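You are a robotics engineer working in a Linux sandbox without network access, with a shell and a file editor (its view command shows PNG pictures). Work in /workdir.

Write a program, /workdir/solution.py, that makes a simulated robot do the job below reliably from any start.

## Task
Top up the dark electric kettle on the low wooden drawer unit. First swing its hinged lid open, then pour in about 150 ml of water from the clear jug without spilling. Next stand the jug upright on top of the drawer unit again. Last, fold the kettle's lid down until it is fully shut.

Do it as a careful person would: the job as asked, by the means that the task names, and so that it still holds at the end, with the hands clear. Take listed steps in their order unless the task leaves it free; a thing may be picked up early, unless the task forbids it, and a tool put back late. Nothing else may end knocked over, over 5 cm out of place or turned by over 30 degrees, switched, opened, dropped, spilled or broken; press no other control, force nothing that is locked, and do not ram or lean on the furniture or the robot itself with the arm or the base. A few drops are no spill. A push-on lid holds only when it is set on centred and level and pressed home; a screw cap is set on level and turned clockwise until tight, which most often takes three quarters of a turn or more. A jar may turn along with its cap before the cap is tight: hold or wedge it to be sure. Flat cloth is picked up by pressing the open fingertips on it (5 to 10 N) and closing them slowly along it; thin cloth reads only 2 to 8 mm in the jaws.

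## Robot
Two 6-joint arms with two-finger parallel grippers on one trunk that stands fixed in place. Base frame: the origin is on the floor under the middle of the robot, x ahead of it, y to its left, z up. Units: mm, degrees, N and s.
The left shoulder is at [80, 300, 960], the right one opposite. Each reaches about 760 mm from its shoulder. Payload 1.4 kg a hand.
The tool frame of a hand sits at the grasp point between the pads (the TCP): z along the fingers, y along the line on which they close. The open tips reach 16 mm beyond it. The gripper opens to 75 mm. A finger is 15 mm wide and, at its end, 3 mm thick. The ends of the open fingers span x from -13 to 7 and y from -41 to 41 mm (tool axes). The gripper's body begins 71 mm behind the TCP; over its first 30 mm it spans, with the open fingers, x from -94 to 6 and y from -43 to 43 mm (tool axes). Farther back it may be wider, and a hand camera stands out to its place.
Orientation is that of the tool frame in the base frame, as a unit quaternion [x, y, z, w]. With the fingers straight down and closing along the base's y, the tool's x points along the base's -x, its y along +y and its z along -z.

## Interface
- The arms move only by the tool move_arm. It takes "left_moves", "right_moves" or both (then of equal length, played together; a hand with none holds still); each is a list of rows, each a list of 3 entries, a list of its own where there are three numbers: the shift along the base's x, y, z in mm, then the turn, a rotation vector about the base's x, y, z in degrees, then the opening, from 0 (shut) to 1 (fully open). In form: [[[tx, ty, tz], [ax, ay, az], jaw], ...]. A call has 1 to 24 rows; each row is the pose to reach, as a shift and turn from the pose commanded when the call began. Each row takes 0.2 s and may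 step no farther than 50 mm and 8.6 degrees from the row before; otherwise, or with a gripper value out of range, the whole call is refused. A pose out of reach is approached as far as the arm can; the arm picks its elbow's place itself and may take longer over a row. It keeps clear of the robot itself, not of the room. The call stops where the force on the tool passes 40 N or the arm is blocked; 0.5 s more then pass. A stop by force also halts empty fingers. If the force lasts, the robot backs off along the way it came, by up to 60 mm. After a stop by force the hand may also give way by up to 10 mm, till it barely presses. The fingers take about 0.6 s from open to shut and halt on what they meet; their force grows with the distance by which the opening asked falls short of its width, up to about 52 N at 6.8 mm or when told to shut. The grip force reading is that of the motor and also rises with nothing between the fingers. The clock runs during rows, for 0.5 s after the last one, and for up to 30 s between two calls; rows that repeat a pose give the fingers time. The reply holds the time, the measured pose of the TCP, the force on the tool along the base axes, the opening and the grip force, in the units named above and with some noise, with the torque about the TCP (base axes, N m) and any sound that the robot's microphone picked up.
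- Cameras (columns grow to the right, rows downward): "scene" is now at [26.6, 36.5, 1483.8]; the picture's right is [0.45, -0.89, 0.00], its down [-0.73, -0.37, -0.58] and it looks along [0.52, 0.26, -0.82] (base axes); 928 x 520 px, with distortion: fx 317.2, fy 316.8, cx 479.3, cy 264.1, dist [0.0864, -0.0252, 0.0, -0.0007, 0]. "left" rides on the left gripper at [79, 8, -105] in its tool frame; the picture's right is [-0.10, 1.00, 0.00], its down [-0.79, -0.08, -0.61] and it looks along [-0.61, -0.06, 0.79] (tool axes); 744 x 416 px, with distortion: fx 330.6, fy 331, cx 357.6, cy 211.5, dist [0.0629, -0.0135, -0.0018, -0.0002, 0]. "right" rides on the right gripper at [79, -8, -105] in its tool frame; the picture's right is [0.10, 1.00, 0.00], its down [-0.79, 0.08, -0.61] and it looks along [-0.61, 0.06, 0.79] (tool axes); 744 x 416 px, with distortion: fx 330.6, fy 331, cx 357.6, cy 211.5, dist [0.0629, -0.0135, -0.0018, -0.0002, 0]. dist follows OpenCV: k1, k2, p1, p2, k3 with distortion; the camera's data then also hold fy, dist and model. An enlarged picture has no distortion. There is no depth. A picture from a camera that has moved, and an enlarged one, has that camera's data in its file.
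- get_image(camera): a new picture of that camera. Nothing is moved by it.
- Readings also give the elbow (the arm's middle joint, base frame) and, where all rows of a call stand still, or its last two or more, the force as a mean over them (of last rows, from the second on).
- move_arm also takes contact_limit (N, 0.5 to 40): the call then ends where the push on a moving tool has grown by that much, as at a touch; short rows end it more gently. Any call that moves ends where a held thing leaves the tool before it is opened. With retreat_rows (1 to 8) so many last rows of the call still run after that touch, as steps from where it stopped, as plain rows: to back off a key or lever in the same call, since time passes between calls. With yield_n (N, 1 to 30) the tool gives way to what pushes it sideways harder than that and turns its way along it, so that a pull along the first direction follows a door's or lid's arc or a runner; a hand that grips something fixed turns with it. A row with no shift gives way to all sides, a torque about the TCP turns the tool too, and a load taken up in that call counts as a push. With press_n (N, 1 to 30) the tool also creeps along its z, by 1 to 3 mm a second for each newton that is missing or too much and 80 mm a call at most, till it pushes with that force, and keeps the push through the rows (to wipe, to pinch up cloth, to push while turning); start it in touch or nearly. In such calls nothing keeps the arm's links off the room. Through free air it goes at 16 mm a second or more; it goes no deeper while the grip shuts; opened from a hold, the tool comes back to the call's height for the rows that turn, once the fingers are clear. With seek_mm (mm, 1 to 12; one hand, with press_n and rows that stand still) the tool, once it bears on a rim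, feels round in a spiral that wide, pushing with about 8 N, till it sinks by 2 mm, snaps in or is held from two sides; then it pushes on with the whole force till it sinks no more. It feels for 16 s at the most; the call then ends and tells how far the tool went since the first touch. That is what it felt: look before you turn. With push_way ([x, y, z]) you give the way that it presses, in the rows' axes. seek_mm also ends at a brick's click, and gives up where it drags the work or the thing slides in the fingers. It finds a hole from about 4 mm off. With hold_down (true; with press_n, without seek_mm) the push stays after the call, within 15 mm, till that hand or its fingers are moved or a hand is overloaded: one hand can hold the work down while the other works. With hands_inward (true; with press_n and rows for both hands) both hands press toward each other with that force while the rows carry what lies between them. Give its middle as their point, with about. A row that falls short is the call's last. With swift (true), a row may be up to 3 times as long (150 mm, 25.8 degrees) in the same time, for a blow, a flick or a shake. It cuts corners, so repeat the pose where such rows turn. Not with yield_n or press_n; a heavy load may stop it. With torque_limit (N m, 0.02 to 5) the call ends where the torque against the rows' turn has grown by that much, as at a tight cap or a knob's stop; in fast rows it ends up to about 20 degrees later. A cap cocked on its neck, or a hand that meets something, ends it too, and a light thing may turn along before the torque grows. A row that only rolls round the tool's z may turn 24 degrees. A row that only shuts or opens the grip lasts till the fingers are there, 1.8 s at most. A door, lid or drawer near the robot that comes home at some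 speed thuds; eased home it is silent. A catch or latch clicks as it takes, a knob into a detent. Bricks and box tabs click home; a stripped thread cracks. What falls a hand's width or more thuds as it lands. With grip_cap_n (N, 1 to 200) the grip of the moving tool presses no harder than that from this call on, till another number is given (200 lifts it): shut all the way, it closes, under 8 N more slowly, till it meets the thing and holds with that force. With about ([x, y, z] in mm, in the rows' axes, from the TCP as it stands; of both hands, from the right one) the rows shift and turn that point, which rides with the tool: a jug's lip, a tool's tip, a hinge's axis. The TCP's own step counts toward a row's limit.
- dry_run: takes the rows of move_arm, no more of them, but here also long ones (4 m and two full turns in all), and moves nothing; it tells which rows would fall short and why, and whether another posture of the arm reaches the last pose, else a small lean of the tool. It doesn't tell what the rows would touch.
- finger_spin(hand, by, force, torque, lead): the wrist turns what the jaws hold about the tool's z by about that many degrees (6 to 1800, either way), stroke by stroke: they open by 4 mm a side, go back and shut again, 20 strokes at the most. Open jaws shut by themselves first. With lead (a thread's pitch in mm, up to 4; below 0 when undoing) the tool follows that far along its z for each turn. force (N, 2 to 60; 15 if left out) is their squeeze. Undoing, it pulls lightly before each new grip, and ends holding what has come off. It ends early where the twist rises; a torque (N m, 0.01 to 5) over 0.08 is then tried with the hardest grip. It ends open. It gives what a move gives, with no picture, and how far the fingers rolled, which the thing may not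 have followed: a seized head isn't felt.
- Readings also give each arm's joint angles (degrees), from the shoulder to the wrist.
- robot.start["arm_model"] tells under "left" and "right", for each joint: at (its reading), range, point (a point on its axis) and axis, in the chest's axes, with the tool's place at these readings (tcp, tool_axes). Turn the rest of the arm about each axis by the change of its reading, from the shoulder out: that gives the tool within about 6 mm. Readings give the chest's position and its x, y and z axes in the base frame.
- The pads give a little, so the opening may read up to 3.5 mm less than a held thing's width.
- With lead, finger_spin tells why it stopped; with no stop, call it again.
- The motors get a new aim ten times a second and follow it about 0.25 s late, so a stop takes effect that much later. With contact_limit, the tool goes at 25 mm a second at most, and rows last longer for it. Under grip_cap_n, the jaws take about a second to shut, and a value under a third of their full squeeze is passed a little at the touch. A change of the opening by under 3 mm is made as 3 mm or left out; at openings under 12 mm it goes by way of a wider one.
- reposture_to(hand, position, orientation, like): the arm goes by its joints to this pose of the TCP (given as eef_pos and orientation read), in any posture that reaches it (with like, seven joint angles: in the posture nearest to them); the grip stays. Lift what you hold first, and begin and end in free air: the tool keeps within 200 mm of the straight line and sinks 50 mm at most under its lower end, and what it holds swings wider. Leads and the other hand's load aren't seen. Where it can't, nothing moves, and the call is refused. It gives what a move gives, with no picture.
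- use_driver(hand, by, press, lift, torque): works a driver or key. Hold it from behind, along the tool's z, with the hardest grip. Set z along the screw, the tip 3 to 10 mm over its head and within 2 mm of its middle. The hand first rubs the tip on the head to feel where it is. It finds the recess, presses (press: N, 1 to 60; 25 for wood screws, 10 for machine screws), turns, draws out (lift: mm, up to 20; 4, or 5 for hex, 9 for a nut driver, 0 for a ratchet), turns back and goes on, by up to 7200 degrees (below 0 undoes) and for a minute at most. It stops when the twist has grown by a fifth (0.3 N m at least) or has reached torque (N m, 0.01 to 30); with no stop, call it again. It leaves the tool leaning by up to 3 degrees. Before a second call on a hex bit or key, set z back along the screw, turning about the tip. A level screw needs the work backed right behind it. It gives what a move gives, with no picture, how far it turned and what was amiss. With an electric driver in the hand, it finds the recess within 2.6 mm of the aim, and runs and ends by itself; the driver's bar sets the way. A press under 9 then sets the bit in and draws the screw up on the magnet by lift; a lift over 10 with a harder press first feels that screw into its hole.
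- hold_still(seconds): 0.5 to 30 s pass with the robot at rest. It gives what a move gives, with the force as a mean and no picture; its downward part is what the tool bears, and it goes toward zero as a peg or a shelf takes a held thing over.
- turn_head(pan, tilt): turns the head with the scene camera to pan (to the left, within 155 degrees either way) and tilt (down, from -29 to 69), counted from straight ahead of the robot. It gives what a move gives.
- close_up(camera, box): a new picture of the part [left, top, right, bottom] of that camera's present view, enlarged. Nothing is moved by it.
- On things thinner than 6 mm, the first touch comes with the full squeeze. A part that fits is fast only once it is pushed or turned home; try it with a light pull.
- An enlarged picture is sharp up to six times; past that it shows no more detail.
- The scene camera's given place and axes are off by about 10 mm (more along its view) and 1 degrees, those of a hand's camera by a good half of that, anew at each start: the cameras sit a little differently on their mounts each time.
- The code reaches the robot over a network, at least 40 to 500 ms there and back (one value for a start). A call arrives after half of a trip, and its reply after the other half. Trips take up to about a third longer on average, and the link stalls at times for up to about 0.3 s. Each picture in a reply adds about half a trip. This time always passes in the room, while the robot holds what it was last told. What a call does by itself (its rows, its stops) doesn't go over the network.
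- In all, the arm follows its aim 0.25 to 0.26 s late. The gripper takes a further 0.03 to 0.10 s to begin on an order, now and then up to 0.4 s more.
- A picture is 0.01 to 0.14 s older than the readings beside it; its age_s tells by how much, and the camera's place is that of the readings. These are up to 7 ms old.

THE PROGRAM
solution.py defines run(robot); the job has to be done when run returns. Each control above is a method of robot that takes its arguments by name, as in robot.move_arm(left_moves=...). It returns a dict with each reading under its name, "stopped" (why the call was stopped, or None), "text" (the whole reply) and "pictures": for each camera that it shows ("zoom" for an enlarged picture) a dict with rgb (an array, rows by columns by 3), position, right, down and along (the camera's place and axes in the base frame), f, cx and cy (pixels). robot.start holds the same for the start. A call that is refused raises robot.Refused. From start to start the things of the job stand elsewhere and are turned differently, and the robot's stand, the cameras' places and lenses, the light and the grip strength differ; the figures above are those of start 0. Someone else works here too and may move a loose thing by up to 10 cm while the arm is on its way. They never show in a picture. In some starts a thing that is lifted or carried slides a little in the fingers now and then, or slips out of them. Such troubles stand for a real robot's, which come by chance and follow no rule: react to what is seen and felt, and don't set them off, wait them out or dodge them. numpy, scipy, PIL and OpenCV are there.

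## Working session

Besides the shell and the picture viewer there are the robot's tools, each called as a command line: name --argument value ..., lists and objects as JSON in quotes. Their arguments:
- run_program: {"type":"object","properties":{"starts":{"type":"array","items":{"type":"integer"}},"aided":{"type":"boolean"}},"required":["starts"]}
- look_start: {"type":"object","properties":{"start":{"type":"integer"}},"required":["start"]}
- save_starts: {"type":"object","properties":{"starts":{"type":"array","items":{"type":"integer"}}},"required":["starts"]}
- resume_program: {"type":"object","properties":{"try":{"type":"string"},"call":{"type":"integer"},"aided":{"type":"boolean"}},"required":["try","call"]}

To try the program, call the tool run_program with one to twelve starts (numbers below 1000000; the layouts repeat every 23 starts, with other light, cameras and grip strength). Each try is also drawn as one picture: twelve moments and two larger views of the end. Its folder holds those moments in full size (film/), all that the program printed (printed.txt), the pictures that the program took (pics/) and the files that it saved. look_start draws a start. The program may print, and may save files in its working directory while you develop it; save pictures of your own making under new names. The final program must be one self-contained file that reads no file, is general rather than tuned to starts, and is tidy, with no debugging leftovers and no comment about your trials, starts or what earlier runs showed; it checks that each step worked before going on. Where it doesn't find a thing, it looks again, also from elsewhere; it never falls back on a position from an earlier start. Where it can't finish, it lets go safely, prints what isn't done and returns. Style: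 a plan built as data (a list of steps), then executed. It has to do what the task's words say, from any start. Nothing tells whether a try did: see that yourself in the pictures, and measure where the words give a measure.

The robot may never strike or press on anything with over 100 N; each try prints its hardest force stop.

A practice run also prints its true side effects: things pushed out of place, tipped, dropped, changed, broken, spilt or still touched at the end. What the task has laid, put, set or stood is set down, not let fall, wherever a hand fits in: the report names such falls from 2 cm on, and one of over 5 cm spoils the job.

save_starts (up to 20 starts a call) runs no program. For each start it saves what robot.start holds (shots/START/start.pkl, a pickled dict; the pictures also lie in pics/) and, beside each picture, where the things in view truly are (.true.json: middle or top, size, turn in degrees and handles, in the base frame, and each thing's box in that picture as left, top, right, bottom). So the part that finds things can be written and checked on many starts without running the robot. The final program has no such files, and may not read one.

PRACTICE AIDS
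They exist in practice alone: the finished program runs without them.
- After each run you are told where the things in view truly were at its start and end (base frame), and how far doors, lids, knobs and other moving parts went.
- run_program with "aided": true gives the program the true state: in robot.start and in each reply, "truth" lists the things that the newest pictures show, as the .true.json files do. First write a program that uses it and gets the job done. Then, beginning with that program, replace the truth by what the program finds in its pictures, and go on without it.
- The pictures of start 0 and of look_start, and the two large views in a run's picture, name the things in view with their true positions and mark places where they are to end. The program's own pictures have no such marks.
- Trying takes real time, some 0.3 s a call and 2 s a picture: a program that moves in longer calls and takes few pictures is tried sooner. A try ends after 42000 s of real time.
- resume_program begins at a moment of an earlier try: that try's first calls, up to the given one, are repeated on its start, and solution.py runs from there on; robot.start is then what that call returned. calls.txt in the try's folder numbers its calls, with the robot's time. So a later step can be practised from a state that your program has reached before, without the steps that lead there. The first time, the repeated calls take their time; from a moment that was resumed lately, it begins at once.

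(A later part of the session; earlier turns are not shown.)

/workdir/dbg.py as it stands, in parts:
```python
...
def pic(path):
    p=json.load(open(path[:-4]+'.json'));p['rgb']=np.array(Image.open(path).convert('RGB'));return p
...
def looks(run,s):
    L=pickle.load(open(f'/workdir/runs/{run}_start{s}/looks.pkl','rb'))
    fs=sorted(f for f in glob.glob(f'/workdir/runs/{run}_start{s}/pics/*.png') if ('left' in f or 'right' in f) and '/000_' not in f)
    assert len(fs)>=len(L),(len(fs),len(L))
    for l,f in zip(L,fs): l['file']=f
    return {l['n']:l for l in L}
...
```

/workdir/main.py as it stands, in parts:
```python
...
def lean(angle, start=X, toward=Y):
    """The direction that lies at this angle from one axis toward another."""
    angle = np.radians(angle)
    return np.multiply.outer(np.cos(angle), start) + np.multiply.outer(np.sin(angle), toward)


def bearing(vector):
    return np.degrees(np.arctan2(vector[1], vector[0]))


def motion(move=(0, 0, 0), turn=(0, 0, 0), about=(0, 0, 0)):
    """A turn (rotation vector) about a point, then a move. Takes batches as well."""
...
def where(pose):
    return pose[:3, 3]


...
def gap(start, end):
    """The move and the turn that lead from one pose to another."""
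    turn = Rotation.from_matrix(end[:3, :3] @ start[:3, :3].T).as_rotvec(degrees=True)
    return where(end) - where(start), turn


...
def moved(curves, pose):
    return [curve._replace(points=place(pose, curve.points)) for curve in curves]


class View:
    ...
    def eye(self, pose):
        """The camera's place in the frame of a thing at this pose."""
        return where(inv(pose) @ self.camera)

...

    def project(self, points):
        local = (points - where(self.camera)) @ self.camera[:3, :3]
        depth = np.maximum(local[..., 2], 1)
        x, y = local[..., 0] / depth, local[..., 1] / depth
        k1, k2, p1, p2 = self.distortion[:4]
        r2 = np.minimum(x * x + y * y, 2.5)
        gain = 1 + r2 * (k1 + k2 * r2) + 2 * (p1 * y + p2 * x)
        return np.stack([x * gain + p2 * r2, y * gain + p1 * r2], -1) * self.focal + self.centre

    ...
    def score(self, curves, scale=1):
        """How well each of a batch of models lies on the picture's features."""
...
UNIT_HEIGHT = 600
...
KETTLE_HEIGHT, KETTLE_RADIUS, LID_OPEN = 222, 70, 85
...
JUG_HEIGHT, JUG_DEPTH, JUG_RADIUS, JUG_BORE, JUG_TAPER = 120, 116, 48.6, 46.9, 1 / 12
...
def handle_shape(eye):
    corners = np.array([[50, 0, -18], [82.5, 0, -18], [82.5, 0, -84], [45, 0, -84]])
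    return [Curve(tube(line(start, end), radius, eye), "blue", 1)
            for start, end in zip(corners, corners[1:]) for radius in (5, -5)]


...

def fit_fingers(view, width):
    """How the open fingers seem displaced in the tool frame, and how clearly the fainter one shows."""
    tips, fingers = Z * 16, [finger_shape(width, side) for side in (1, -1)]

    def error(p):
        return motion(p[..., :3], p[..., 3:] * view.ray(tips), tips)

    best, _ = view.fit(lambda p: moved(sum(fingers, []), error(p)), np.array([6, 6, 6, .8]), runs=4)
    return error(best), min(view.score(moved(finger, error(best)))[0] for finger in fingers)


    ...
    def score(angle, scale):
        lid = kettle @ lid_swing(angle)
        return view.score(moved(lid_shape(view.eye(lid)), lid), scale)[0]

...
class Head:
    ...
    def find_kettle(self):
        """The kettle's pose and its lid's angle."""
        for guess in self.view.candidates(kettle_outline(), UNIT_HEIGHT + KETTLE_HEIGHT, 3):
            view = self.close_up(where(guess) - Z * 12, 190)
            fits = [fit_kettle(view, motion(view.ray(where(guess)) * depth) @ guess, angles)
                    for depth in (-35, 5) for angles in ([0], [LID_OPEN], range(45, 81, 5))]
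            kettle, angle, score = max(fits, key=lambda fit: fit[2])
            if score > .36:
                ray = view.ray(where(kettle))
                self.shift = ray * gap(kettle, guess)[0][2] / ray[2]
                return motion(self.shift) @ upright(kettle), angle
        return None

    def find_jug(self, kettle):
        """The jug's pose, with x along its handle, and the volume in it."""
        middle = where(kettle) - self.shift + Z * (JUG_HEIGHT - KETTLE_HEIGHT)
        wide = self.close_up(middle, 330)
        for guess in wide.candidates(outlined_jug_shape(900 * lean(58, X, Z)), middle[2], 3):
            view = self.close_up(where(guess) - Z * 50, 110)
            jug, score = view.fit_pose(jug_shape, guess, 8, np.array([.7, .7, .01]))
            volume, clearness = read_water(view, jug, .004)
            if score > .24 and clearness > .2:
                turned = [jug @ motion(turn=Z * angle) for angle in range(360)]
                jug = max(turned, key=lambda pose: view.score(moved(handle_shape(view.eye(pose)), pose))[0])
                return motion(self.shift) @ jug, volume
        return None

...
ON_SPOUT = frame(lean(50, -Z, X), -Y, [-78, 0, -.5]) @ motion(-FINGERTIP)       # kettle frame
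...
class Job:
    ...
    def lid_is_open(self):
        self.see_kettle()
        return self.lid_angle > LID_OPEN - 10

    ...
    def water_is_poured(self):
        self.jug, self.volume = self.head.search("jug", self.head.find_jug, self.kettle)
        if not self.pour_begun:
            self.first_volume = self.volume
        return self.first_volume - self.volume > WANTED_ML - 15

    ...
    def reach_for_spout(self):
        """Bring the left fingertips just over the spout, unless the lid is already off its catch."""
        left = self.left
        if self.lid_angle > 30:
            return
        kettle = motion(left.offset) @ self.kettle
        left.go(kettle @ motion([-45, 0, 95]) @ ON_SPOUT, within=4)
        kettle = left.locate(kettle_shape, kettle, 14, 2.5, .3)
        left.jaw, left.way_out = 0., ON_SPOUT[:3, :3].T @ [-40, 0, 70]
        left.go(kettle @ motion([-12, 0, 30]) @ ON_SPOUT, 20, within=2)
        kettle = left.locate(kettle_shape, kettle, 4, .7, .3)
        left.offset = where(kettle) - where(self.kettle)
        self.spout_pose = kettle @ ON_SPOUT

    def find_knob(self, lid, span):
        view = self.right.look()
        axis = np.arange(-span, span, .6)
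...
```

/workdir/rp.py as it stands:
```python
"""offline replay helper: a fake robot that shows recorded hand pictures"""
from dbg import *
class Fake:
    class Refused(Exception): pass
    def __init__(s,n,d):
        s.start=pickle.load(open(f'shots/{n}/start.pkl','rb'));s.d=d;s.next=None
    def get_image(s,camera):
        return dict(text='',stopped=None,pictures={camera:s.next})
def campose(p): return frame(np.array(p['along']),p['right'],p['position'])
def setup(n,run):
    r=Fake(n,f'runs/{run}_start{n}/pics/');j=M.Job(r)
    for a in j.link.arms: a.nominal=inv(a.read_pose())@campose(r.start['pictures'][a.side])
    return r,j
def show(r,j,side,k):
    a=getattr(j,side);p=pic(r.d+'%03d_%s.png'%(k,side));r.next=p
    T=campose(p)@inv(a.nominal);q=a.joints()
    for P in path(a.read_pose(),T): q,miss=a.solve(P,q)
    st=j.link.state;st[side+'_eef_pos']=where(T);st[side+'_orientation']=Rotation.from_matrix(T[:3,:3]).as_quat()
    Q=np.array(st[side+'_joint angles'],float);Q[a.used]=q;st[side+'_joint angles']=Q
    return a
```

run_program --starts '[122,121,103,109,115,70,111,118]' --aided true

```text
start 122: the program ran to its end; ended at 279 s after 132 calls; force stops 0; side effects: none; picture: runs/042_start122/film.png
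truly, at the start (base frame, mm): kettle lid middle [568.0, 19.0, 830.0], turned to -0.0 degrees (shut 0.0, open 85.0); water jug middle [431.0, 117.0, 660.0], turned 40.0 degrees; electric kettle middle [586.0, 4.0, 719.0], turned -40.0 degrees; tissue pack middle [626.0, 223.0, 761.0], turned -137.0 degrees; tissue pack middle [626.0, 223.0, 726.0], turned -133.0 degrees; tissue pack middle [626.0, 223.0, 691.0], turned -137.0 degrees; tissue pack middle [626.0, 223.0, 656.0], turned -133.0 degrees; clear tub middle [633.0, 237.0, 670.0], turned -135.0 degrees; cup lid middle [735.0, -368.0, 894.0], turned -135.0 degrees; takeaway cup middle [735.0, -368.0, 805.0], turned -135.0 degrees; pedestal key middle [586.0, -199.0, 538.0], turned -135.0 degrees; small card box middle [792.0, -269.0, 767.0], turned -105.0 degrees; pedestal lock middle [601.0, -187.0, 538.0], turned to 90.0 degrees (shut 0.0, open 90.0); kettle base middle [569.0, 18.0, 611.0], turned -40.0 degrees
truly, at the end (base frame, mm): kettle lid middle [568.0, 18.0, 830.0], turned to -0.0 degrees (shut 0.0, open 85.0); water jug middle [454.0, 104.0, 660.0], turned 42.0 degrees; electric kettle middle [585.0, 3.0, 719.0], turned -42.0 degrees; tissue pack middle [626.0, 223.0, 761.0], turned -137.0 degrees; tissue pack middle [626.0, 223.0, 726.0], turned -133.0 degrees; tissue pack middle [626.0, 223.0, 691.0], turned -137.0 degrees; cup lid middle [735.0, -368.0, 894.0], turned -135.0 degrees; tissue pack middle [626.0, 223.0, 656.0], turned -133.0 degrees; takeaway cup middle [735.0, -368.0, 805.0], turned -135.0 degrees; clear tub middle [633.0, 237.0, 670.0], turned -135.0 degrees; tissue pack middle [626.0, 223.0, 621.0], turned -137.0 degrees
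truly, parts that move: kettle lid turns from 0 (shut) to 85 (open) degrees: -0 at the start, -0 to 85 on the way, -0 at the end; pedestal lock turns from 0 (shut) to 90 (open) degrees: 90 at the start, 90 to 90 on the way, 90 at the end; kettle switch turns from 0 (shut) to 14 (open) degrees: 0 at the start, 0 to 0 on the way, 0 at the end; pedestal top drawer slides from 0 (shut) to 330 (open) mm: 0 at the start, 0 to 0 on the way, 0 at the end; desk lamp head turns from 0 (shut) to 60 (open) degrees: 48 at the start, 48 to 48 on the way, 48 at the end; desk lamp power button slides from 0 (shut) to 2 (open) mm: -0 at the start, -0 to -0 on the way, -0 at the end; pedestal middle drawer slides from 0 (shut) to 330 (open) mm: 0 at the start, 0 to 0 on the way, 0 at the end
Done: about 150 ml poured, the jug stands, the lid is shut.

start 121: the program ran to its end; ended at 279 s after 130 calls; force stops 0; side effects: none; picture: runs/042_start121/film.png
truly, at the start (base frame, mm): kettle lid middle [533.0, -17.0, 830.0], turned to -0.0 degrees (shut 0.0, open 85.0); water jug middle [382.0, 71.0, 660.0], turned -144.0 degrees; electric kettle middle [551.0, -32.0, 719.0], turned -40.0 degrees; pedestal top top [607.0, 49.0, 600.0], turned -45.0 degrees; tissue pack middle [590.0, 187.0, 761.0], turned -137.0 degrees; tissue pack middle [590.0, 187.0, 726.0], turned -133.0 degrees; tissue pack middle [590.0, 187.0, 691.0], turned -137.0 degrees; tissue pack middle [590.0, 187.0, 656.0], turned -133.0 degrees; clear tub middle [598.0, 202.0, 670.0], turned -135.0 degrees; takeaway cup middle [700.0, -403.0, 805.0], turned -135.0 degrees; tissue pack middle [590.0, 187.0, 621.0], turned -137.0 degrees; small card box middle [757.0, -304.0, 767.0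], turned -105.0 degrees; pedestal key middle [550.0, -234.0, 538.0], turned -135.0 degrees; pedestal lock middle [565.0, -222.0, 538.0], turned to 90.0 degrees (shut 0.0, open 90.0); kettle base middle [534.0, -18.0, 611.0], turned -40.0 degrees
truly, at the end (base frame, mm): kettle lid middle [533.0, -16.0, 830.0], turned to -0.0 degrees (shut 0.0, open 85.0); water jug middle [401.0, 58.0, 660.0], turned -144.0 degrees; electric kettle middle [550.0, -32.0, 719.0], turned -42.0 degrees; pedestal top top [607.0, 49.0, 600.0], turned -45.0 degrees; tissue pack middle [590.0, 187.0, 761.0], turned -137.0 degrees; tissue pack middle [590.0, 187.0, 726.0], turned -133.0 degrees; tissue pack middle [590.0, 187.0, 691.0], turned -137.0 degrees; cup lid middle [700.0, -403.0, 894.0], turned -135.0 degrees; tissue pack middle [590.0, 187.0, 656.0], turned -133.0 degrees; takeaway cup middle [700.0, -403.0, 805.0], turned -135.0 degrees; clear tub middle [598.0, 202.0, 670.0], turned -135.0 degrees; tissue pack middle [590.0, 187.0, 621.0], turned -137.0 degrees; small card box middle [757.0, -304.0, 767.0], turned -105.0 degrees
truly, parts that move: kettle lid turns from 0 (shut) to 85 (open) degrees: -0 at the start, -0 to 85 on the way, -0 at the end; pedestal lock turns from 0 (shut) to 90 (open) degrees: 90 at the start, 90 to 90 on the way, 90 at the end; kettle switch turns from 0 (shut) to 14 (open) degrees: 0 at the start, 0 to 0 on the way, 0 at the end; pedestal top drawer slides from 0 (shut) to 330 (open) mm: 0 at the start, 0 to 0 on the way, 0 at the end; desk lamp head turns from 0 (shut) to 60 (open) degrees: 48 at the start, 48 to 48 on the way, 48 at the end; desk lamp power button slides from 0 (shut) to 2 (open) mm: -0 at the start, -0 to -0 on the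 way, -0 at the end; pedestal middle drawer slides from 0 (shut) to 330 (open) mm: 0 at the start, 0 to 0 on the way, 0 at the end
Done: about 153 ml poured, the jug stands, the lid is shut.

start 103: the program ran to its end; ended at 275 s after 140 calls; force stops 0; side effects: none; picture: runs/042_start103/film.png
truly, at the start (base frame, mm): kettle lid middle [533.0, -17.0, 830.0], turned to -0.0 degrees (shut 0.0, open 85.0); water jug middle [390.0, 94.0, 660.0], turned 46.0 degrees; electric kettle middle [551.0, -32.0, 719.0], turned -40.0 degrees; pedestal top top [607.0, 49.0, 600.0], turned -45.0 degrees; tissue pack middle [590.0, 187.0, 761.0], turned -137.0 degrees; tissue pack middle [590.0, 187.0, 726.0], turned -133.0 degrees; tissue pack middle [590.0, 187.0, 691.0], turned -137.0 degrees; tissue pack middle [590.0, 187.0, 656.0], turned -133.0 degrees; cup lid middle [700.0, -403.0, 894.0], turned -135.0 degrees; clear tub middle [598.0, 202.0, 670.0], turned -135.0 degrees; takeaway cup middle [700.0, -403.0, 805.0], turned -135.0 degrees; tissue pack middle [590.0, 187.0, 621.0], turned -137.0 degrees; small card box middle [757.0, -304.0, 767.0], turned -105.0 degrees; pedestal key middle [550.0, -234.0, 538.0], turned -135.0 degrees; pedestal lock middle [565.0, -222.0, 538.0], turned to 90.0 degrees (shut 0.0, open 90.0); kettle base middle [534.0, -18.0, 611.0], turned -40.0 degrees
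truly, at the end (base frame, mm): kettle lid middle [533.0, -15.0, 830.0], turned to -0.0 degrees (shut 0.0, open 85.0); water jug middle [412.0, 80.0, 660.0], turned 45.0 degrees; electric kettle middle [551.0, -31.0, 719.0], turned -39.0 degrees; tissue pack middle [590.0, 187.0, 761.0], turned -137.0 degrees; tissue pack middle [590.0, 187.0, 726.0], turned -133.0 degrees; tissue pack middle [590.0, 187.0, 691.0], turned -137.0 degrees; cup lid middle [700.0, -403.0, 894.0], turned -135.0 degrees; tissue pack middle [590.0, 187.0, 656.0], turned -133.0 degrees; takeaway cup middle [700.0, -403.0, 805.0], turned -135.0 degrees; clear tub middle [598.0, 202.0, 670.0], turned -135.0 degrees; tissue pack middle [590.0, 187.0, 621.0], turned -137.0 degrees; small card box middle [757.0, -304.0, 767.0], turned -105.0 degrees
truly, parts that move: kettle lid turns from 0 (shut) to 85 (open) degrees: -0 at the start, -0 to 85 on the way, -0 at the end; pedestal lock turns from 0 (shut) to 90 (open) degrees: 90 at the start, 90 to 90 on the way, 90 at the end; kettle switch turns from 0 (shut) to 14 (open) degrees: 0 at the start, 0 to 0 on the way, 0 at the end; pedestal top drawer slides from 0 (shut) to 330 (open) mm: 0 at the start, 0 to 0 on the way, 0 at the end; desk lamp head turns from 0 (shut) to 60 (open) degrees: 48 at the start, 48 to 48 on the way, 48 at the end; desk lamp power button slides from 0 (shut) to 2 (open) mm: -0 at the start, -0 to -0 on the way, -0 at the end; pedestal middle drawer slides from 0 (shut) to 330 (open) mm: 0 at the start, 0 to 0 on the way, 0 at the end
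Done: about 154 ml poured, the jug stands, the lid is shut.

start 109: the program ran to its end; ended at 261 s after 137 calls; force stops 0; side effects: none; picture: runs/042_start109/film.png
truly, at the start (base frame, mm): kettle lid middle [568.0, 19.0, 830.0], turned to -0.0 degrees (shut 0.0, open 85.0); water jug middle [420.0, 109.0, 660.0], turned -145.0 degrees; electric kettle middle [586.0, 4.0, 719.0], turned -40.0 degrees; pedestal top top [643.0, 84.0, 600.0], turned -45.0 degrees; tissue pack middle [626.0, 223.0, 761.0], turned -137.0 degrees; tissue pack middle [626.0, 223.0, 726.0], turned -133.0 degrees; tissue pack middle [626.0, 223.0, 691.0], turned -137.0 degrees; tissue pack middle [626.0, 223.0, 656.0], turned -133.0 degrees; clear tub middle [633.0, 237.0, 670.0], turned -135.0 degrees; cup lid middle [735.0, -368.0, 894.0], turned -135.0 degrees; takeaway cup middle [735.0, -368.0, 805.0], turned -135.0 degrees; pedestal key middle [586.0, -199.0, 538.0], turned -135.0 degrees; small card box middle [792.0, -269.0, 767.0], turned -105.0 degrees; pedestal lock middle [601.0, -187.0, 538.0], turned to 90.0 degrees (shut 0.0, open 90.0); kettle base middle [569.0, 18.0, 611.0], turned -40.0 degrees; kettle switch middle [653.0, -52.0, 639.0], turned to 0.0 degrees (shut 0.0, open 14.0)
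truly, at the end (base frame, mm): kettle lid middle [569.0, 19.0, 830.0], turned to -0.0 degrees (shut 0.0, open 85.0); water jug middle [443.0, 96.0, 660.0], turned -146.0 degrees; electric kettle middle [586.0, 4.0, 719.0], turned -40.0 degrees; pedestal top top [643.0, 84.0, 600.0], turned -45.0 degrees; tissue pack middle [626.0, 223.0, 761.0], turned -137.0 degrees; tissue pack middle [626.0, 223.0, 726.0], turned -133.0 degrees; tissue pack middle [626.0, 223.0, 691.0], turned -137.0 degrees; cup lid middle [735.0, -368.0, 894.0], turned -135.0 degrees; tissue pack middle [626.0, 223.0, 656.0], turned -133.0 degrees; clear tub middle [633.0, 237.0, 670.0], turned -135.0 degrees; takeaway cup middle [735.0, -368.0, 805.0], turned -135.0 degrees; tissue pack middle [626.0, 223.0, 621.0], turned -137.0 degrees
truly, parts that move: kettle lid turns from 0 (shut) to 85 (open) degrees: -0 at the start, -0 to 85 on the way, -0 at the end; pedestal lock turns from 0 (shut) to 90 (open) degrees: 90 at the start, 90 to 90 on the way, 90 at the end; kettle switch turns from 0 (shut) to 14 (open) degrees: 0 at the start, 0 to 0 on the way, 0 at the end; pedestal top drawer slides from 0 (shut) to 330 (open) mm: 0 at the start, 0 to 0 on the way, 0 at the end; desk lamp head turns from 0 (shut) to 60 (open) degrees: 48 at the start, 48 to 48 on the way, 48 at the end; desk lamp power button slides from 0 (shut) to 2 (open) mm: -0 at the start, -0 to -0 on the way, -0 at the end; pedestal middle drawer slides from 0 (shut) to 330 (open) mm: 0 at the start, 0 to 0 on the way, 0 at the end
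Done: about 154 ml poured, the jug stands, the lid is shut.

start 115: the program ran to its end; ended at 262 s after 135 calls; force stops 0; side effects: none; picture: runs/042_start115/film.png
truly, at the start (base frame, mm): kettle lid middle [533.0, -17.0, 830.0], turned to -0.0 degrees (shut 0.0, open 85.0); water jug middle [382.0, 80.0, 660.0], turned 54.0 degrees; electric kettle middle [551.0, -32.0, 719.0], turned -40.0 degrees; pedestal top top [607.0, 49.0, 600.0], turned -45.0 degrees; tissue pack middle [590.0, 187.0, 761.0], turned -137.0 degrees; tissue pack middle [590.0, 187.0, 726.0], turned -133.0 degrees; tissue pack middle [590.0, 187.0, 691.0], turned -137.0 degrees; tissue pack middle [590.0, 187.0, 656.0], turned -133.0 degrees; cup lid middle [700.0, -403.0, 894.0], turned -135.0 degrees; clear tub middle [598.0, 202.0, 670.0], turned -135.0 degrees; takeaway cup middle [700.0, -403.0, 805.0], turned -135.0 degrees; tissue pack middle [590.0, 187.0, 621.0], turned -137.0 degrees; small card box middle [757.0, -304.0, 767.0], turned -105.0 degrees; pedestal key middle [550.0, -234.0, 538.0], turned -135.0 degrees; pedestal lock middle [565.0, -222.0, 538.0], turned to 90.0 degrees (shut 0.0, open 90.0); kettle switch middle [617.0, -88.0, 639.0], turned to 0.0 degrees (shut 0.0, open 14.0)
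truly, at the end (base frame, mm): kettle lid middle [533.0, -17.0, 830.0], turned to -0.0 degrees (shut 0.0, open 85.0); water jug middle [405.0, 68.0, 660.0], turned 51.0 degrees; electric kettle middle [551.0, -32.0, 719.0], turned -40.0 degrees; tissue pack middle [590.0, 187.0, 761.0], turned -137.0 degrees; tissue pack middle [590.0, 187.0, 726.0], turned -133.0 degrees; tissue pack middle [590.0, 187.0, 691.0], turned -137.0 degrees; cup lid middle [700.0, -403.0, 894.0], turned -135.0 degrees; tissue pack middle [590.0, 187.0, 656.0], turned -133.0 degrees; takeaway cup middle [700.0, -403.0, 805.0], turned -135.0 degrees; clear tub middle [598.0, 202.0, 670.0], turned -135.0 degrees; tissue pack middle [590.0, 187.0, 621.0], turned -137.0 degrees; small card box middle [757.0, -304.0, 767.0], turned -105.0 degrees; pedestal key middle [550.0, -234.0, 538.0], turned -135.0 degrees
truly, parts that move: kettle lid turns from 0 (shut) to 85 (open) degrees: -0 at the start, -0 to 85 on the way, -0 at the end; pedestal lock turns from 0 (shut) to 90 (open) degrees: 90 at the start, 90 to 90 on the way, 90 at the end; kettle switch turns from 0 (shut) to 14 (open) degrees: 0 at the start, 0 to 0 on the way, 0 at the end; pedestal top drawer slides from 0 (shut) to 330 (open) mm: 0 at the start, 0 to 0 on the way, 0 at the end; desk lamp head turns from 0 (shut) to 60 (open) degrees: 48 at the start, 48 to 48 on the way, 48 at the end; desk lamp power button slides from 0 (shut) to 2 (open) mm: -0 at the start, -0 to -0 on the way, -0 at the end; pedestal middle drawer slides from 0 (shut) to 330 (open) mm: 0 at the start, 0 to 0 on the way, 0 at the end
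Done: about 155 ml poured, the jug stands, the lid is shut.

start 70: the program ran to its end; ended at 278 s after 141 calls; force stops 0; side effects: none; picture: runs/042_start70/film.png
truly, at the start (base frame, mm): kettle lid middle [603.0, -17.0, 830.0], turned to -0.0 degrees (shut 0.0, open 85.0); water jug middle [459.0, 77.0, 660.0], turned -139.0 degrees; electric kettle middle [621.0, -32.0, 719.0], turned -40.0 degrees; pedestal top top [678.0, 49.0, 600.0], turned -45.0 degrees; tissue pack middle [661.0, 187.0, 761.0], turned -137.0 degrees; tissue pack middle [661.0, 187.0, 726.0], turned -133.0 degrees; tissue pack middle [661.0, 187.0, 691.0], turned -137.0 degrees; tissue pack middle [661.0, 187.0, 656.0], turned -133.0 degrees; clear tub middle [668.0, 202.0, 670.0], turned -135.0 degrees; cup lid middle [771.0, -403.0, 894.0], turned -135.0 degrees; takeaway cup middle [771.0, -403.0, 805.0], turned -135.0 degrees; pedestal key middle [621.0, -234.0, 538.0], turned -135.0 degrees; pedestal lock middle [636.0, -222.0, 538.0], turned to 90.0 degrees (shut 0.0, open 90.0); small card box middle [827.0, -304.0, 767.0], turned -105.0 degrees; kettle base middle [605.0, -18.0, 611.0], turned -40.0 degrees
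truly, at the end (base frame, mm): kettle lid middle [604.0, -17.0, 830.0], turned to -0.0 degrees (shut 0.0, open 85.0); water jug middle [475.0, 64.0, 660.0], turned -139.0 degrees; electric kettle middle [620.0, -33.0, 719.0], turned -43.0 degrees; pedestal top top [678.0, 49.0, 600.0], turned -45.0 degrees; tissue pack middle [661.0, 187.0, 761.0], turned -137.0 degrees; tissue pack middle [661.0, 187.0, 726.0], turned -133.0 degrees; tissue pack middle [661.0, 187.0, 691.0], turned -137.0 degrees; tissue pack middle [661.0, 187.0, 656.0], turned -133.0 degrees; cup lid middle [771.0, -403.0, 894.0], turned -135.0 degrees; clear tub middle [668.0, 202.0, 670.0], turned -135.0 degrees
truly, parts that move: kettle lid turns from 0 (shut) to 85 (open) degrees: -0 at the start, -0 to 84 on the way, -0 at the end; pedestal lock turns from 0 (shut) to 90 (open) degrees: 90 at the start, 90 to 90 on the way, 90 at the end; kettle switch turns from 0 (shut) to 14 (open) degrees: 0 at the start, 0 to 0 on the way, 0 at the end; pedestal top drawer slides from 0 (shut) to 330 (open) mm: 0 at the start, 0 to 0 on the way, 0 at the end; desk lamp power button slides from 0 (shut) to 2 (open) mm: -0 at the start, -0 to -0 on the way, -0 at the end; desk lamp head turns from 0 (shut) to 60 (open) degrees: 48 at the start, 48 to 48 on the way, 48 at the end; pedestal middle drawer slides from 0 (shut) to 330 (open) mm: 0 at the start, 0 to 0 on the way, 0 at the end
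Done: about 140 ml poured, the jug stands, the lid is shut.

start 111: the program ran to its end; ended at 292 s after 135 calls; force stops 0; side effects: none; picture: runs/042_start111/film.png
truly, at the start (base frame, mm): kettle lid middle [603.0, -17.0, 830.0], turned to -0.0 degrees (shut 0.0, open 85.0); water jug middle [441.0, 64.0, 660.0], turned -136.0 degrees; electric kettle middle [621.0, -32.0, 719.0], turned -40.0 degrees; tissue pack middle [661.0, 187.0, 761.0], turned -137.0 degrees; tissue pack middle [661.0, 187.0, 726.0], turned -133.0 degrees; tissue pack middle [661.0, 187.0, 691.0], turned -137.0 degrees; tissue pack middle [661.0, 187.0, 656.0], turned -133.0 degrees; clear tub middle [668.0, 202.0, 670.0], turned -135.0 degrees; cup lid middle [771.0, -403.0, 894.0], turned -135.0 degrees; takeaway cup middle [771.0, -403.0, 805.0], turned -135.0 degrees; pedestal key middle [621.0, -234.0, 538.0], turned -135.0 degrees; pedestal lock middle [636.0, -222.0, 538.0], turned to 90.0 degrees (shut 0.0, open 90.0); kettle base middle [605.0, -18.0, 611.0], turned -40.0 degrees; small card box middle [827.0, -304.0, 767.0], turned -105.0 degrees
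truly, at the end (base frame, mm): kettle lid middle [604.0, -16.0, 830.0], turned to -0.0 degrees (shut 0.0, open 85.0); water jug middle [474.0, 47.0, 660.0], turned -125.0 degrees; electric kettle middle [622.0, -31.0, 719.0], turned -37.0 degrees; tissue pack middle [661.0, 187.0, 761.0], turned -137.0 degrees; tissue pack middle [661.0, 187.0, 726.0], turned -133.0 degrees; tissue pack middle [661.0, 187.0, 691.0], turned -137.0 degrees; cup lid middle [771.0, -403.0, 894.0], turned -135.0 degrees; tissue pack middle [661.0, 187.0, 656.0], turned -133.0 degrees; clear tub middle [668.0, 202.0, 670.0], turned -135.0 degrees; takeaway cup middle [771.0, -403.0, 805.0], turned -135.0 degrees
truly, parts that move: kettle lid turns from 0 (shut) to 85 (open) degrees: -0 at the start, -0 to 85 on the way, -0 at the end; pedestal lock turns from 0 (shut) to 90 (open) degrees: 90 at the start, 90 to 90 on the way, 90 at the end; kettle switch turns from 0 (shut) to 14 (open) degrees: 0 at the start, 0 to 0 on the way, 0 at the end; pedestal top drawer slides from 0 (shut) to 330 (open) mm: 0 at the start, 0 to 0 on the way, 0 at the end; desk lamp head turns from 0 (shut) to 60 (open) degrees: 48 at the start, 48 to 48 on the way, 48 at the end; desk lamp power button slides from 0 (shut) to 2 (open) mm: -0 at the start, -0 to -0 on the way, -0 at the end; pedestal middle drawer slides from 0 (shut) to 330 (open) mm: 0 at the start, 0 to 0 on the way, 0 at the end
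Done: about 144 ml poured, the jug stands, the lid is shut.

start 118: the program ran to its end; ended at 260 s after 132 calls; force stops 0; side effects: none; picture: runs/042_start118/film.png
truly, at the start (base frame, mm): kettle lid middle [533.0, -17.0, 830.0], turned to -0.0 degrees (shut 0.0, open 85.0); water jug middle [367.0, 57.0, 660.0], turned -127.0 degrees; electric kettle middle [551.0, -32.0, 719.0], turned -40.0 degrees; pedestal top top [607.0, 49.0, 600.0], turned -45.0 degrees; tissue pack middle [590.0, 187.0, 761.0], turned -137.0 degrees; tissue pack middle [590.0, 187.0, 726.0], turned -133.0 degrees; tissue pack middle [590.0, 187.0, 691.0], turned -137.0 degrees; tissue pack middle [590.0, 187.0, 656.0], turned -133.0 degrees; cup lid middle [700.0, -403.0, 894.0], turned -135.0 degrees; clear tub middle [598.0, 202.0, 670.0], turned -135.0 degrees; takeaway cup middle [700.0, -403.0, 805.0], turned -135.0 degrees; tissue pack middle [590.0, 187.0, 621.0], turned -137.0 degrees; small card box middle [757.0, -304.0, 767.0], turned -105.0 degrees; pedestal key middle [550.0, -234.0, 538.0], turned -135.0 degrees; pedestal lock middle [565.0, -222.0, 538.0], turned to 90.0 degrees (shut 0.0, open 90.0); kettle switch middle [617.0, -88.0, 639.0], turned to 0.0 degrees (shut 0.0, open 14.0)
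truly, at the end (base frame, mm): kettle lid middle [534.0, -17.0, 830.0], turned to -0.0 degrees (shut 0.0, open 85.0); water jug middle [387.0, 46.0, 660.0], turned -130.0 degrees; electric kettle middle [550.0, -32.0, 719.0], turned -42.0 degrees; tissue pack middle [590.0, 187.0, 761.0], turned -137.0 degrees; tissue pack middle [590.0, 187.0, 726.0], turned -133.0 degrees; tissue pack middle [590.0, 187.0, 691.0], turned -137.0 degrees; cup lid middle [700.0, -403.0, 894.0], turned -135.0 degrees; tissue pack middle [590.0, 187.0, 656.0], turned -133.0 degrees; clear tub middle [598.0, 202.0, 670.0], turned -135.0 degrees; takeaway cup middle [700.0, -403.0, 805.0], turned -135.0 degrees; tissue pack middle [590.0, 187.0, 621.0], turned -137.0 degrees; small card box middle [757.0, -304.0, 767.0], turned -105.0 degrees
truly, parts that move: kettle lid turns from 0 (shut) to 85 (open) degrees: -0 at the start, -0 to 85 on the way, -0 at the end; pedestal lock turns from 0 (shut) to 90 (open) degrees: 90 at the start, 90 to 90 on the way, 90 at the end; kettle switch turns from 0 (shut) to 14 (open) degrees: 0 at the start, 0 to 0 on the way, 0 at the end; pedestal top drawer slides from 0 (shut) to 330 (open) mm: 0 at the start, 0 to 0 on the way, 0 at the end; desk lamp head turns from 0 (shut) to 60 (open) degrees: 48 at the start, 48 to 48 on the way, 48 at the end; desk lamp power button slides from 0 (shut) to 2 (open) mm: -0 at the start, -0 to -0 on the way, -0 at the end; pedestal middle drawer slides from 0 (shut) to 330 (open) mm: 0 at the start, 0 to 0 on the way, 0 at the end
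Done: about 156 ml poured, the jug stands, the lid is shut.
```

```bash
cd /workdir; cp main.py solution.py; python sl.py 042 | cut -c1-420; for d in runs/042_*; do echo $d $(grep -h 'fingers ' $d/log.txt | cut -c12-16) '|' $(grep -h ' range ' $d/log.txt | sed 's/ q .*//; s/range//') '|' $(grep -h 'fit outlined' $d/log.txt | head -1 | cut -c34-) '|' $(grep -h 'knob sc' $d/log.txt | head -1| cut -c17-); done; grep -A30 '>> stand_jug' runs/042_start111/log.txt | cut -c1-230 | sed 's/lid [0-9.]* K [^J]*//'
```

```text
70: (lid 0.2/-0.0) K.41 K.42 k.64 L.59 k.79 pop15 (lid 83.2/84.0) [V257.5 .49] j.36 j.28 j.29 j.31 j.25 j.24 j.25 <tilt 66.3/65> j.26 [V130.9 .23] <tilt 68.8/68> j.25 [V103.3 .18] j.24 j.32 slidez3.0r0.0 [V117.7 .47] (lid 83.0/83.8) k.74 k.80 press16 (lid 0.2/-0.0)
103: (lid -0.4/-0.0) K.40 K.38 k.48 L.51 k.64 pop8 (lid 84.7/85.0) [V205.7 .60] j.38 j.23 j.27 j.27 j.23 j.26 j.27 <tilt 72.1/72> j.28 [V74.1 .18] <tilt 75.1/75> j.28 [V48.7 .15] j.21 j.24 slidez2.6r-0.1 [V51.6 .51] (lid 84.5/84.9) k.63 k.66 press14 (lid 0.3/-0.0)
109: (lid -0.4/-0.0) K.40 K.40 k.56 L.52 k.63 pop9 (lid 82.2/83.0) [V219.6 .53] j.37 j.27 j.26 j.27 j.20 j.26 j.26 <tilt 70.0/71> j.25 [V92.2 .19] <tilt 73.1/74> j.26 [V64.9 .18] j.20 j.28 slidez-0.1r-3.0 [V65.7 .47] (lid 81.0/82.8) k.62 k.60 press16 (lid 0.2/-0.0)
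111: (lid 0.1/-0.0) K.45 K.44 k.61 L.64 k.63 pop6 (lid 82.3/85.0) [V244.4 .45] j.42 j.30 j.33 j.33 j.23 j.24 j.28 <tilt 67.7/67> j.28 [V107.1 .25] <tilt 70.3/70> j.26 [V82.4 .23] j.23 j.30 slidez2.2r-0.6 [V100.4 .40] (lid 82.5/84.9) k.69 k.65 press18 (lid -0.1/-0.0)
115: (lid -0.2/-0.0) K.40 K.40 k.61 L.56 k.61 pop9 (lid 84.1/84.6) [V224.7 .52] j.43 j.31 j.29 j.26 j.20 j.22 j.29 <tilt 69.9/70> j.28 [V98.5 .24] <tilt 72.8/73> j.28 [V62.6 .17] j.25 j.28 slidez-0.1r-0.4 [V69.9 .52] (lid 84.0/84.6) k.61 k.66 press16 (lid 0.1/-0.0)
118: (lid 0.2/-0.0) K.46 K.44 k.60 L.60 k.66 pop9 (lid 84.5/85.0) [V215.4 .53] j.44 j.27 j.34 j.30 j.26 j.26 j.31 <tilt 70.6/71> j.29 [V83.9 .24] <tilt 73.4/74> j.29 [V56.1 .20] j.23 j.32 slidez4.7r0.3 [V59.1 .45] (lid 84.4/84.9) k.66 k.70 press14 (lid 0.2/-0.0)
121: (lid 0.0/-0.0) K.41 K.40 k.59 L.54 k.64 pop7 (lid 84.5/84.9) [V273.7 .45] j.41 j.30 j.28 j.28 j.21 j.23 j.29 <tilt 65.0/66> j.29 [V139.9 .30] <tilt 67.4/68> j.27 [V117.2 .25] j.23 j.28 slidez1.8r0.4 [V120.5 .37] (lid 84.4/84.8) k.67 k.55 press12 (lid 0.0/-0.0)
122: (lid -0.5/-0.0) K.38 K.38 k.46 L.62 k.69 pop6 (lid 83.7/84.4) [V278.6 .51] j.38 j.29 j.27 j.27 j.23 j.24 j.29 <tilt 64.2/64> j.29 [V166.3 .27] <tilt 67.5/67> j.28 [V123.4 .22] j.24 j.27 slidez-0.8r-6.6 [V128.2 .47] (lid 83.4/84.2) k.76 k.60 press12 (lid -0.3/-0.0)
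runs/042_start103 0.67 0.60 | -0.1 2.2 -0.2 -0.3 3.3 -0.2 | move 7.7 1.4 -15.5 turn 0.0 -2.4 0.0 | shift -11.4 0.0 2.4
runs/042_start109 0.65 0.70 | 0.3 1.7 0.0 0.8 -5.8 0.8 | move 7.6 3.4 -13.6 turn 1.7 -2.6 -0.0 | shift -16.2 -0.0 11.4
runs/042_start111 0.68 0.71 | -0.1 5.5 0.2 -0.4 6.8 0.2 | move 0.0 5.6 -3.5 turn 1.0 -1.4 0.0 | shift 24.0 0.0 -1.2
runs/042_start115 0.67 0.66 | 0.4 2.4 -0.1 0.1 1.1 0.3 | move 8.8 2.0 -15.2 turn -0.1 -1.7 0.0 | shift 9.0 0.0 -9.0
runs/042_start118 0.68 0.58 | -0.0 2.5 -0.2 -0.1 1.1 0.2 | move 11.2 3.2 -17.8 turn -0.0 -2.9 0.0 | shift 7.2 0.0 4.2
runs/042_start121 0.59 0.66 | 0.2 1.2 -0.0 0.7 -8.8 1.3 | move 10.9 3.4 -15.1 turn 0.2 -2.1 0.0 | shift -1.8 0.0 6.0
runs/042_start122 0.69 0.73 | 0.2 1.3 0.0 0.3 -9.2 1.9 | move 9.2 1.1 -13.5 turn -0.0 -1.2 0.0 | shift -45.0 -0.0 21.0
runs/042_start70 0.61 0.67 | 0.1 0.5 -0.1 -0.1 3.1 0.4 | move 6.8 1.0 -11.9 turn -0.1 -0.4 0.0 | shift -18.6 0.0 7.8
>> stand_jug_down #90
   #91 t207.6 l n23 P 469.9 122.7 929.4 F 3.7 -2.0 -1.1 w5.5 | J 456.0 56.0 900.0 t2 y-128.0   est J 477.8 74.5 896.6 t0.1
   look #92 left
   fit held_jug_shape sc 0.23 slide 1.0 -0.7 2.2 1.9 2.4
   #93 t212.7 l n17 P 474.4 120.2 728.4 F -2.8 0.8 1.2 w5.2 | J 464.0 55.0 699.0 t4 y-127.0   est J 482.7 71.8 695.3 t0.3
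   look #94 left
   fit held_jug_shape sc 0.30 slide 1.1 -1.9 2.2 -0.6 2.8
   #95 t216.1 l n8 P 474.8 114.4 694.4 F -3.1 1.7 1.1 w5.2 | J 464.0 51.0 665.0 t1 y-127.0   est J 483.7 66.2 660.8 t0.9
   #96 t217.2 l n2 P 477.1 115.3 690.7 F -3.6 1.0 0.4 w5.2 | J 466.0 51.0 661.0 t1 y-127.0   est J 486.5 67.1 657.1 t0.5
   #97 t218.4 l n2 P 476.8 113.8 690.2 F -5.3 2.9 4.3 w5.2 | J 466.0 51.0 661.0 t1 y-127.0   est J 485.9 65.5 656.7 t0.5
   #98 t219.8 l n3 P 482.6 111.2 690.1 F -4.6 2.3 6.7 w5.2 | J 473.0 47.0 662.0 t2 y-127.0   est J 492.3 62.7 657.0 t0.7
   #99 t221.8 l n6 P 482.5 111.5 690.2 F 0.6 0.1 3.0 w5.2 | J 472.0 47.0 662.0 t2 y-127.0
   #100 t224.2 l n7 P 482.4 111.0 690.3 F 1.3 0.4 1.5 w37.0 | J 475.0 46.0 660.0 t0 y-126.0
   #101 t228.0 l n15 P 456.9 103.4 878.2 F -1.2 0.6 -0.4 w37.0 | J 474.0 47.0 660.0 t0 y-125.0
   #102 t230.8 l n10 P 345.2 298.1 944.1 F -1.5 -0.2 -1.0 w75.1 | J 474.0 47.0 660.0 t0 y-125.0
<< stand_jug_down None lid 82.5 V 88.0 offL 37.8 -8.5 -1.4 offR 31.4 -3.2 -4.8 skew -1.0 -0.5 0.3 |  J 474.0 47.0 660.0 t0 y-125.0
>> clear_hands #102
<< clear_hands None lid 82.5 V 88.0 offL 37.8 -8.5 -1.4 offR 31.4 -3.2 -4.8 skew -1.0 -0.5 0.3 |  J 474.0 47.0 660.0 t0 y-125.0
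>> water_is_poured #102
   fit jug_shape sc 0.52 move -2.6 1.3 1.5 turn 0.2 -0.0 -0.0
   water 100.4 sc 0.40 ()
<< water_is_poured True lid 82.5 V 100.4 offL 37.8 -8.5 -1.4 offR 31.4 -3.2 -4.8 skew -1.0 -0.5 0.3 |  J 474.0 47.0 660.0 t0 y-125.0
>> lid_is_shut #106
   fit round_parts sc 0.30 move 26.6 5.3 -37.0 turn 0.6 -0.1 0.0
   kettle angle -0.3 merit 0.28 yaw 176.7
   fit round_parts sc 0.26 move 4.4 11.1 -3.6 turn -0.4 -0.2 0.0
   kettle angle 81.0 merit 0.32 yaw -35.4
   fit round_parts sc 0.26 move 4.4 11.1 -3.6 turn -0.4 -0.2 0.0
   kettle angle 79.9 merit 0.32 yaw -36.4
   fit round_parts sc 0.34 move 8.8 5.4 -13.1 turn 0.5 -0.0 -0.0
   kettle angle -0.1 merit 0.29 yaw 177.3
```

```bash
cd /workdir; python - <<'E'
s=open('main.py').read()
def rep(a,b):
    global s
    assert s.count(a)==1,(s.count(a),a)
    s=s.replace(a,b)
rep('''    def project(self, points):''','''    def move_to_height(self, pose, height):
        """The move along the line of sight that brings a pose to this height."""
        ray = self.ray(where(pose))
        return ray * (height - where(pose)[2]) / ray[2]

    def project(self, points):''')
rep('''                ray = view.ray(where(kettle))
                self.shift = ray * gap(kettle, guess)[0][2] / ray[2]
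''','''                self.shift = view.move_to_height(kettle, UNIT_HEIGHT + KETTLE_HEIGHT)
''')
rep('''                turned = [jug @ motion(turn=Z * angle) for angle in range(360)]
                jug = max(turned, key=lambda pose: view.score(moved(handle_shape(view.eye(pose)), pose))[0])
                return motion(self.shift) @ jug, volume
''','''                jug = motion(self.shift) @ turn_to_handle(view, jug)
                return motion(view.move_to_height(jug, UNIT_HEIGHT + JUG_HEIGHT)) @ jug, volume
''')
rep('''def fit_fingers(view, width):''','''def turn_to_handle(view, jug):
    turned = [jug @ motion(turn=Z * angle) for angle in range(360)]
    return max(turned, key=lambda pose: view.score(moved(handle_shape(view.eye(pose)), pose))[0])


def fit_fingers(view, width):''')
rep('''        self.spout_pose = kettle @ ON_SPOUT
''','''        self.spout_pose = kettle @ ON_SPOUT
        if self.hinged is None:     # part of this offset is the head's, so it holds for both arms
            self.right.offset = left.offset * [.5, .5, 0]
''')
open('main.py','w').write(s)
E
cat > p17.py <<'E'
from rp import *
for n in (122,111,118,121,115):
    r,j=setup(112,'042');d=f'runs/042_start{n}/pics/'
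    fs=sorted(f for f in glob.glob(d+'*.png') if ('scene' in f or 'zoom' in f) and '000_' not in f);it=iter(fs)
    r.turn_head=lambda **k:dict(text='')
    r.get_image=lambda camera:dict(text='',pictures={'scene':pic(next(it))})
    r.close_up=lambda **k:dict(text='',pictures={'zoom':pic(next(it))})
    j.lid_is_open();j.lid_is_open();j.water_is_poured()
    T=looks('042',n);t=[l for l in T.values() if 'water jug' in l['T']][0]['T']
    ax=np.array(t['water jug']['centre'])-19*lean(t['water jug']['yaw'])+60*Z
    print(n,(where(j.jug)-ax)-(where(j.kettle)-np.array(t['kettle lid']['centre'])+8*Z),j.volume,bearing(j.jug[:3,0]))
E
python p17.py; python -m pyflakes main.py 2>&1 | head; awk 'length>112' main.py; cp main.py solution.py; cp main.py cand043.py
```

```text
122 [-2.8 -1.2  0. ] 278.590370254618 39.72358545562388
111 [2.3 1.8 0. ] 244.36264014198085 -135.66978563480518
118 [0.6 3.7 0. ] 215.365717757562 -128.04385825918118
121 [-1.1 -0.4  0. ] 273.671462702706 -142.93671589926868
115 [-2.7 -1.   0. ] 224.7270146971727 54.5146516233833
python3.13: No module named pyflakes
```

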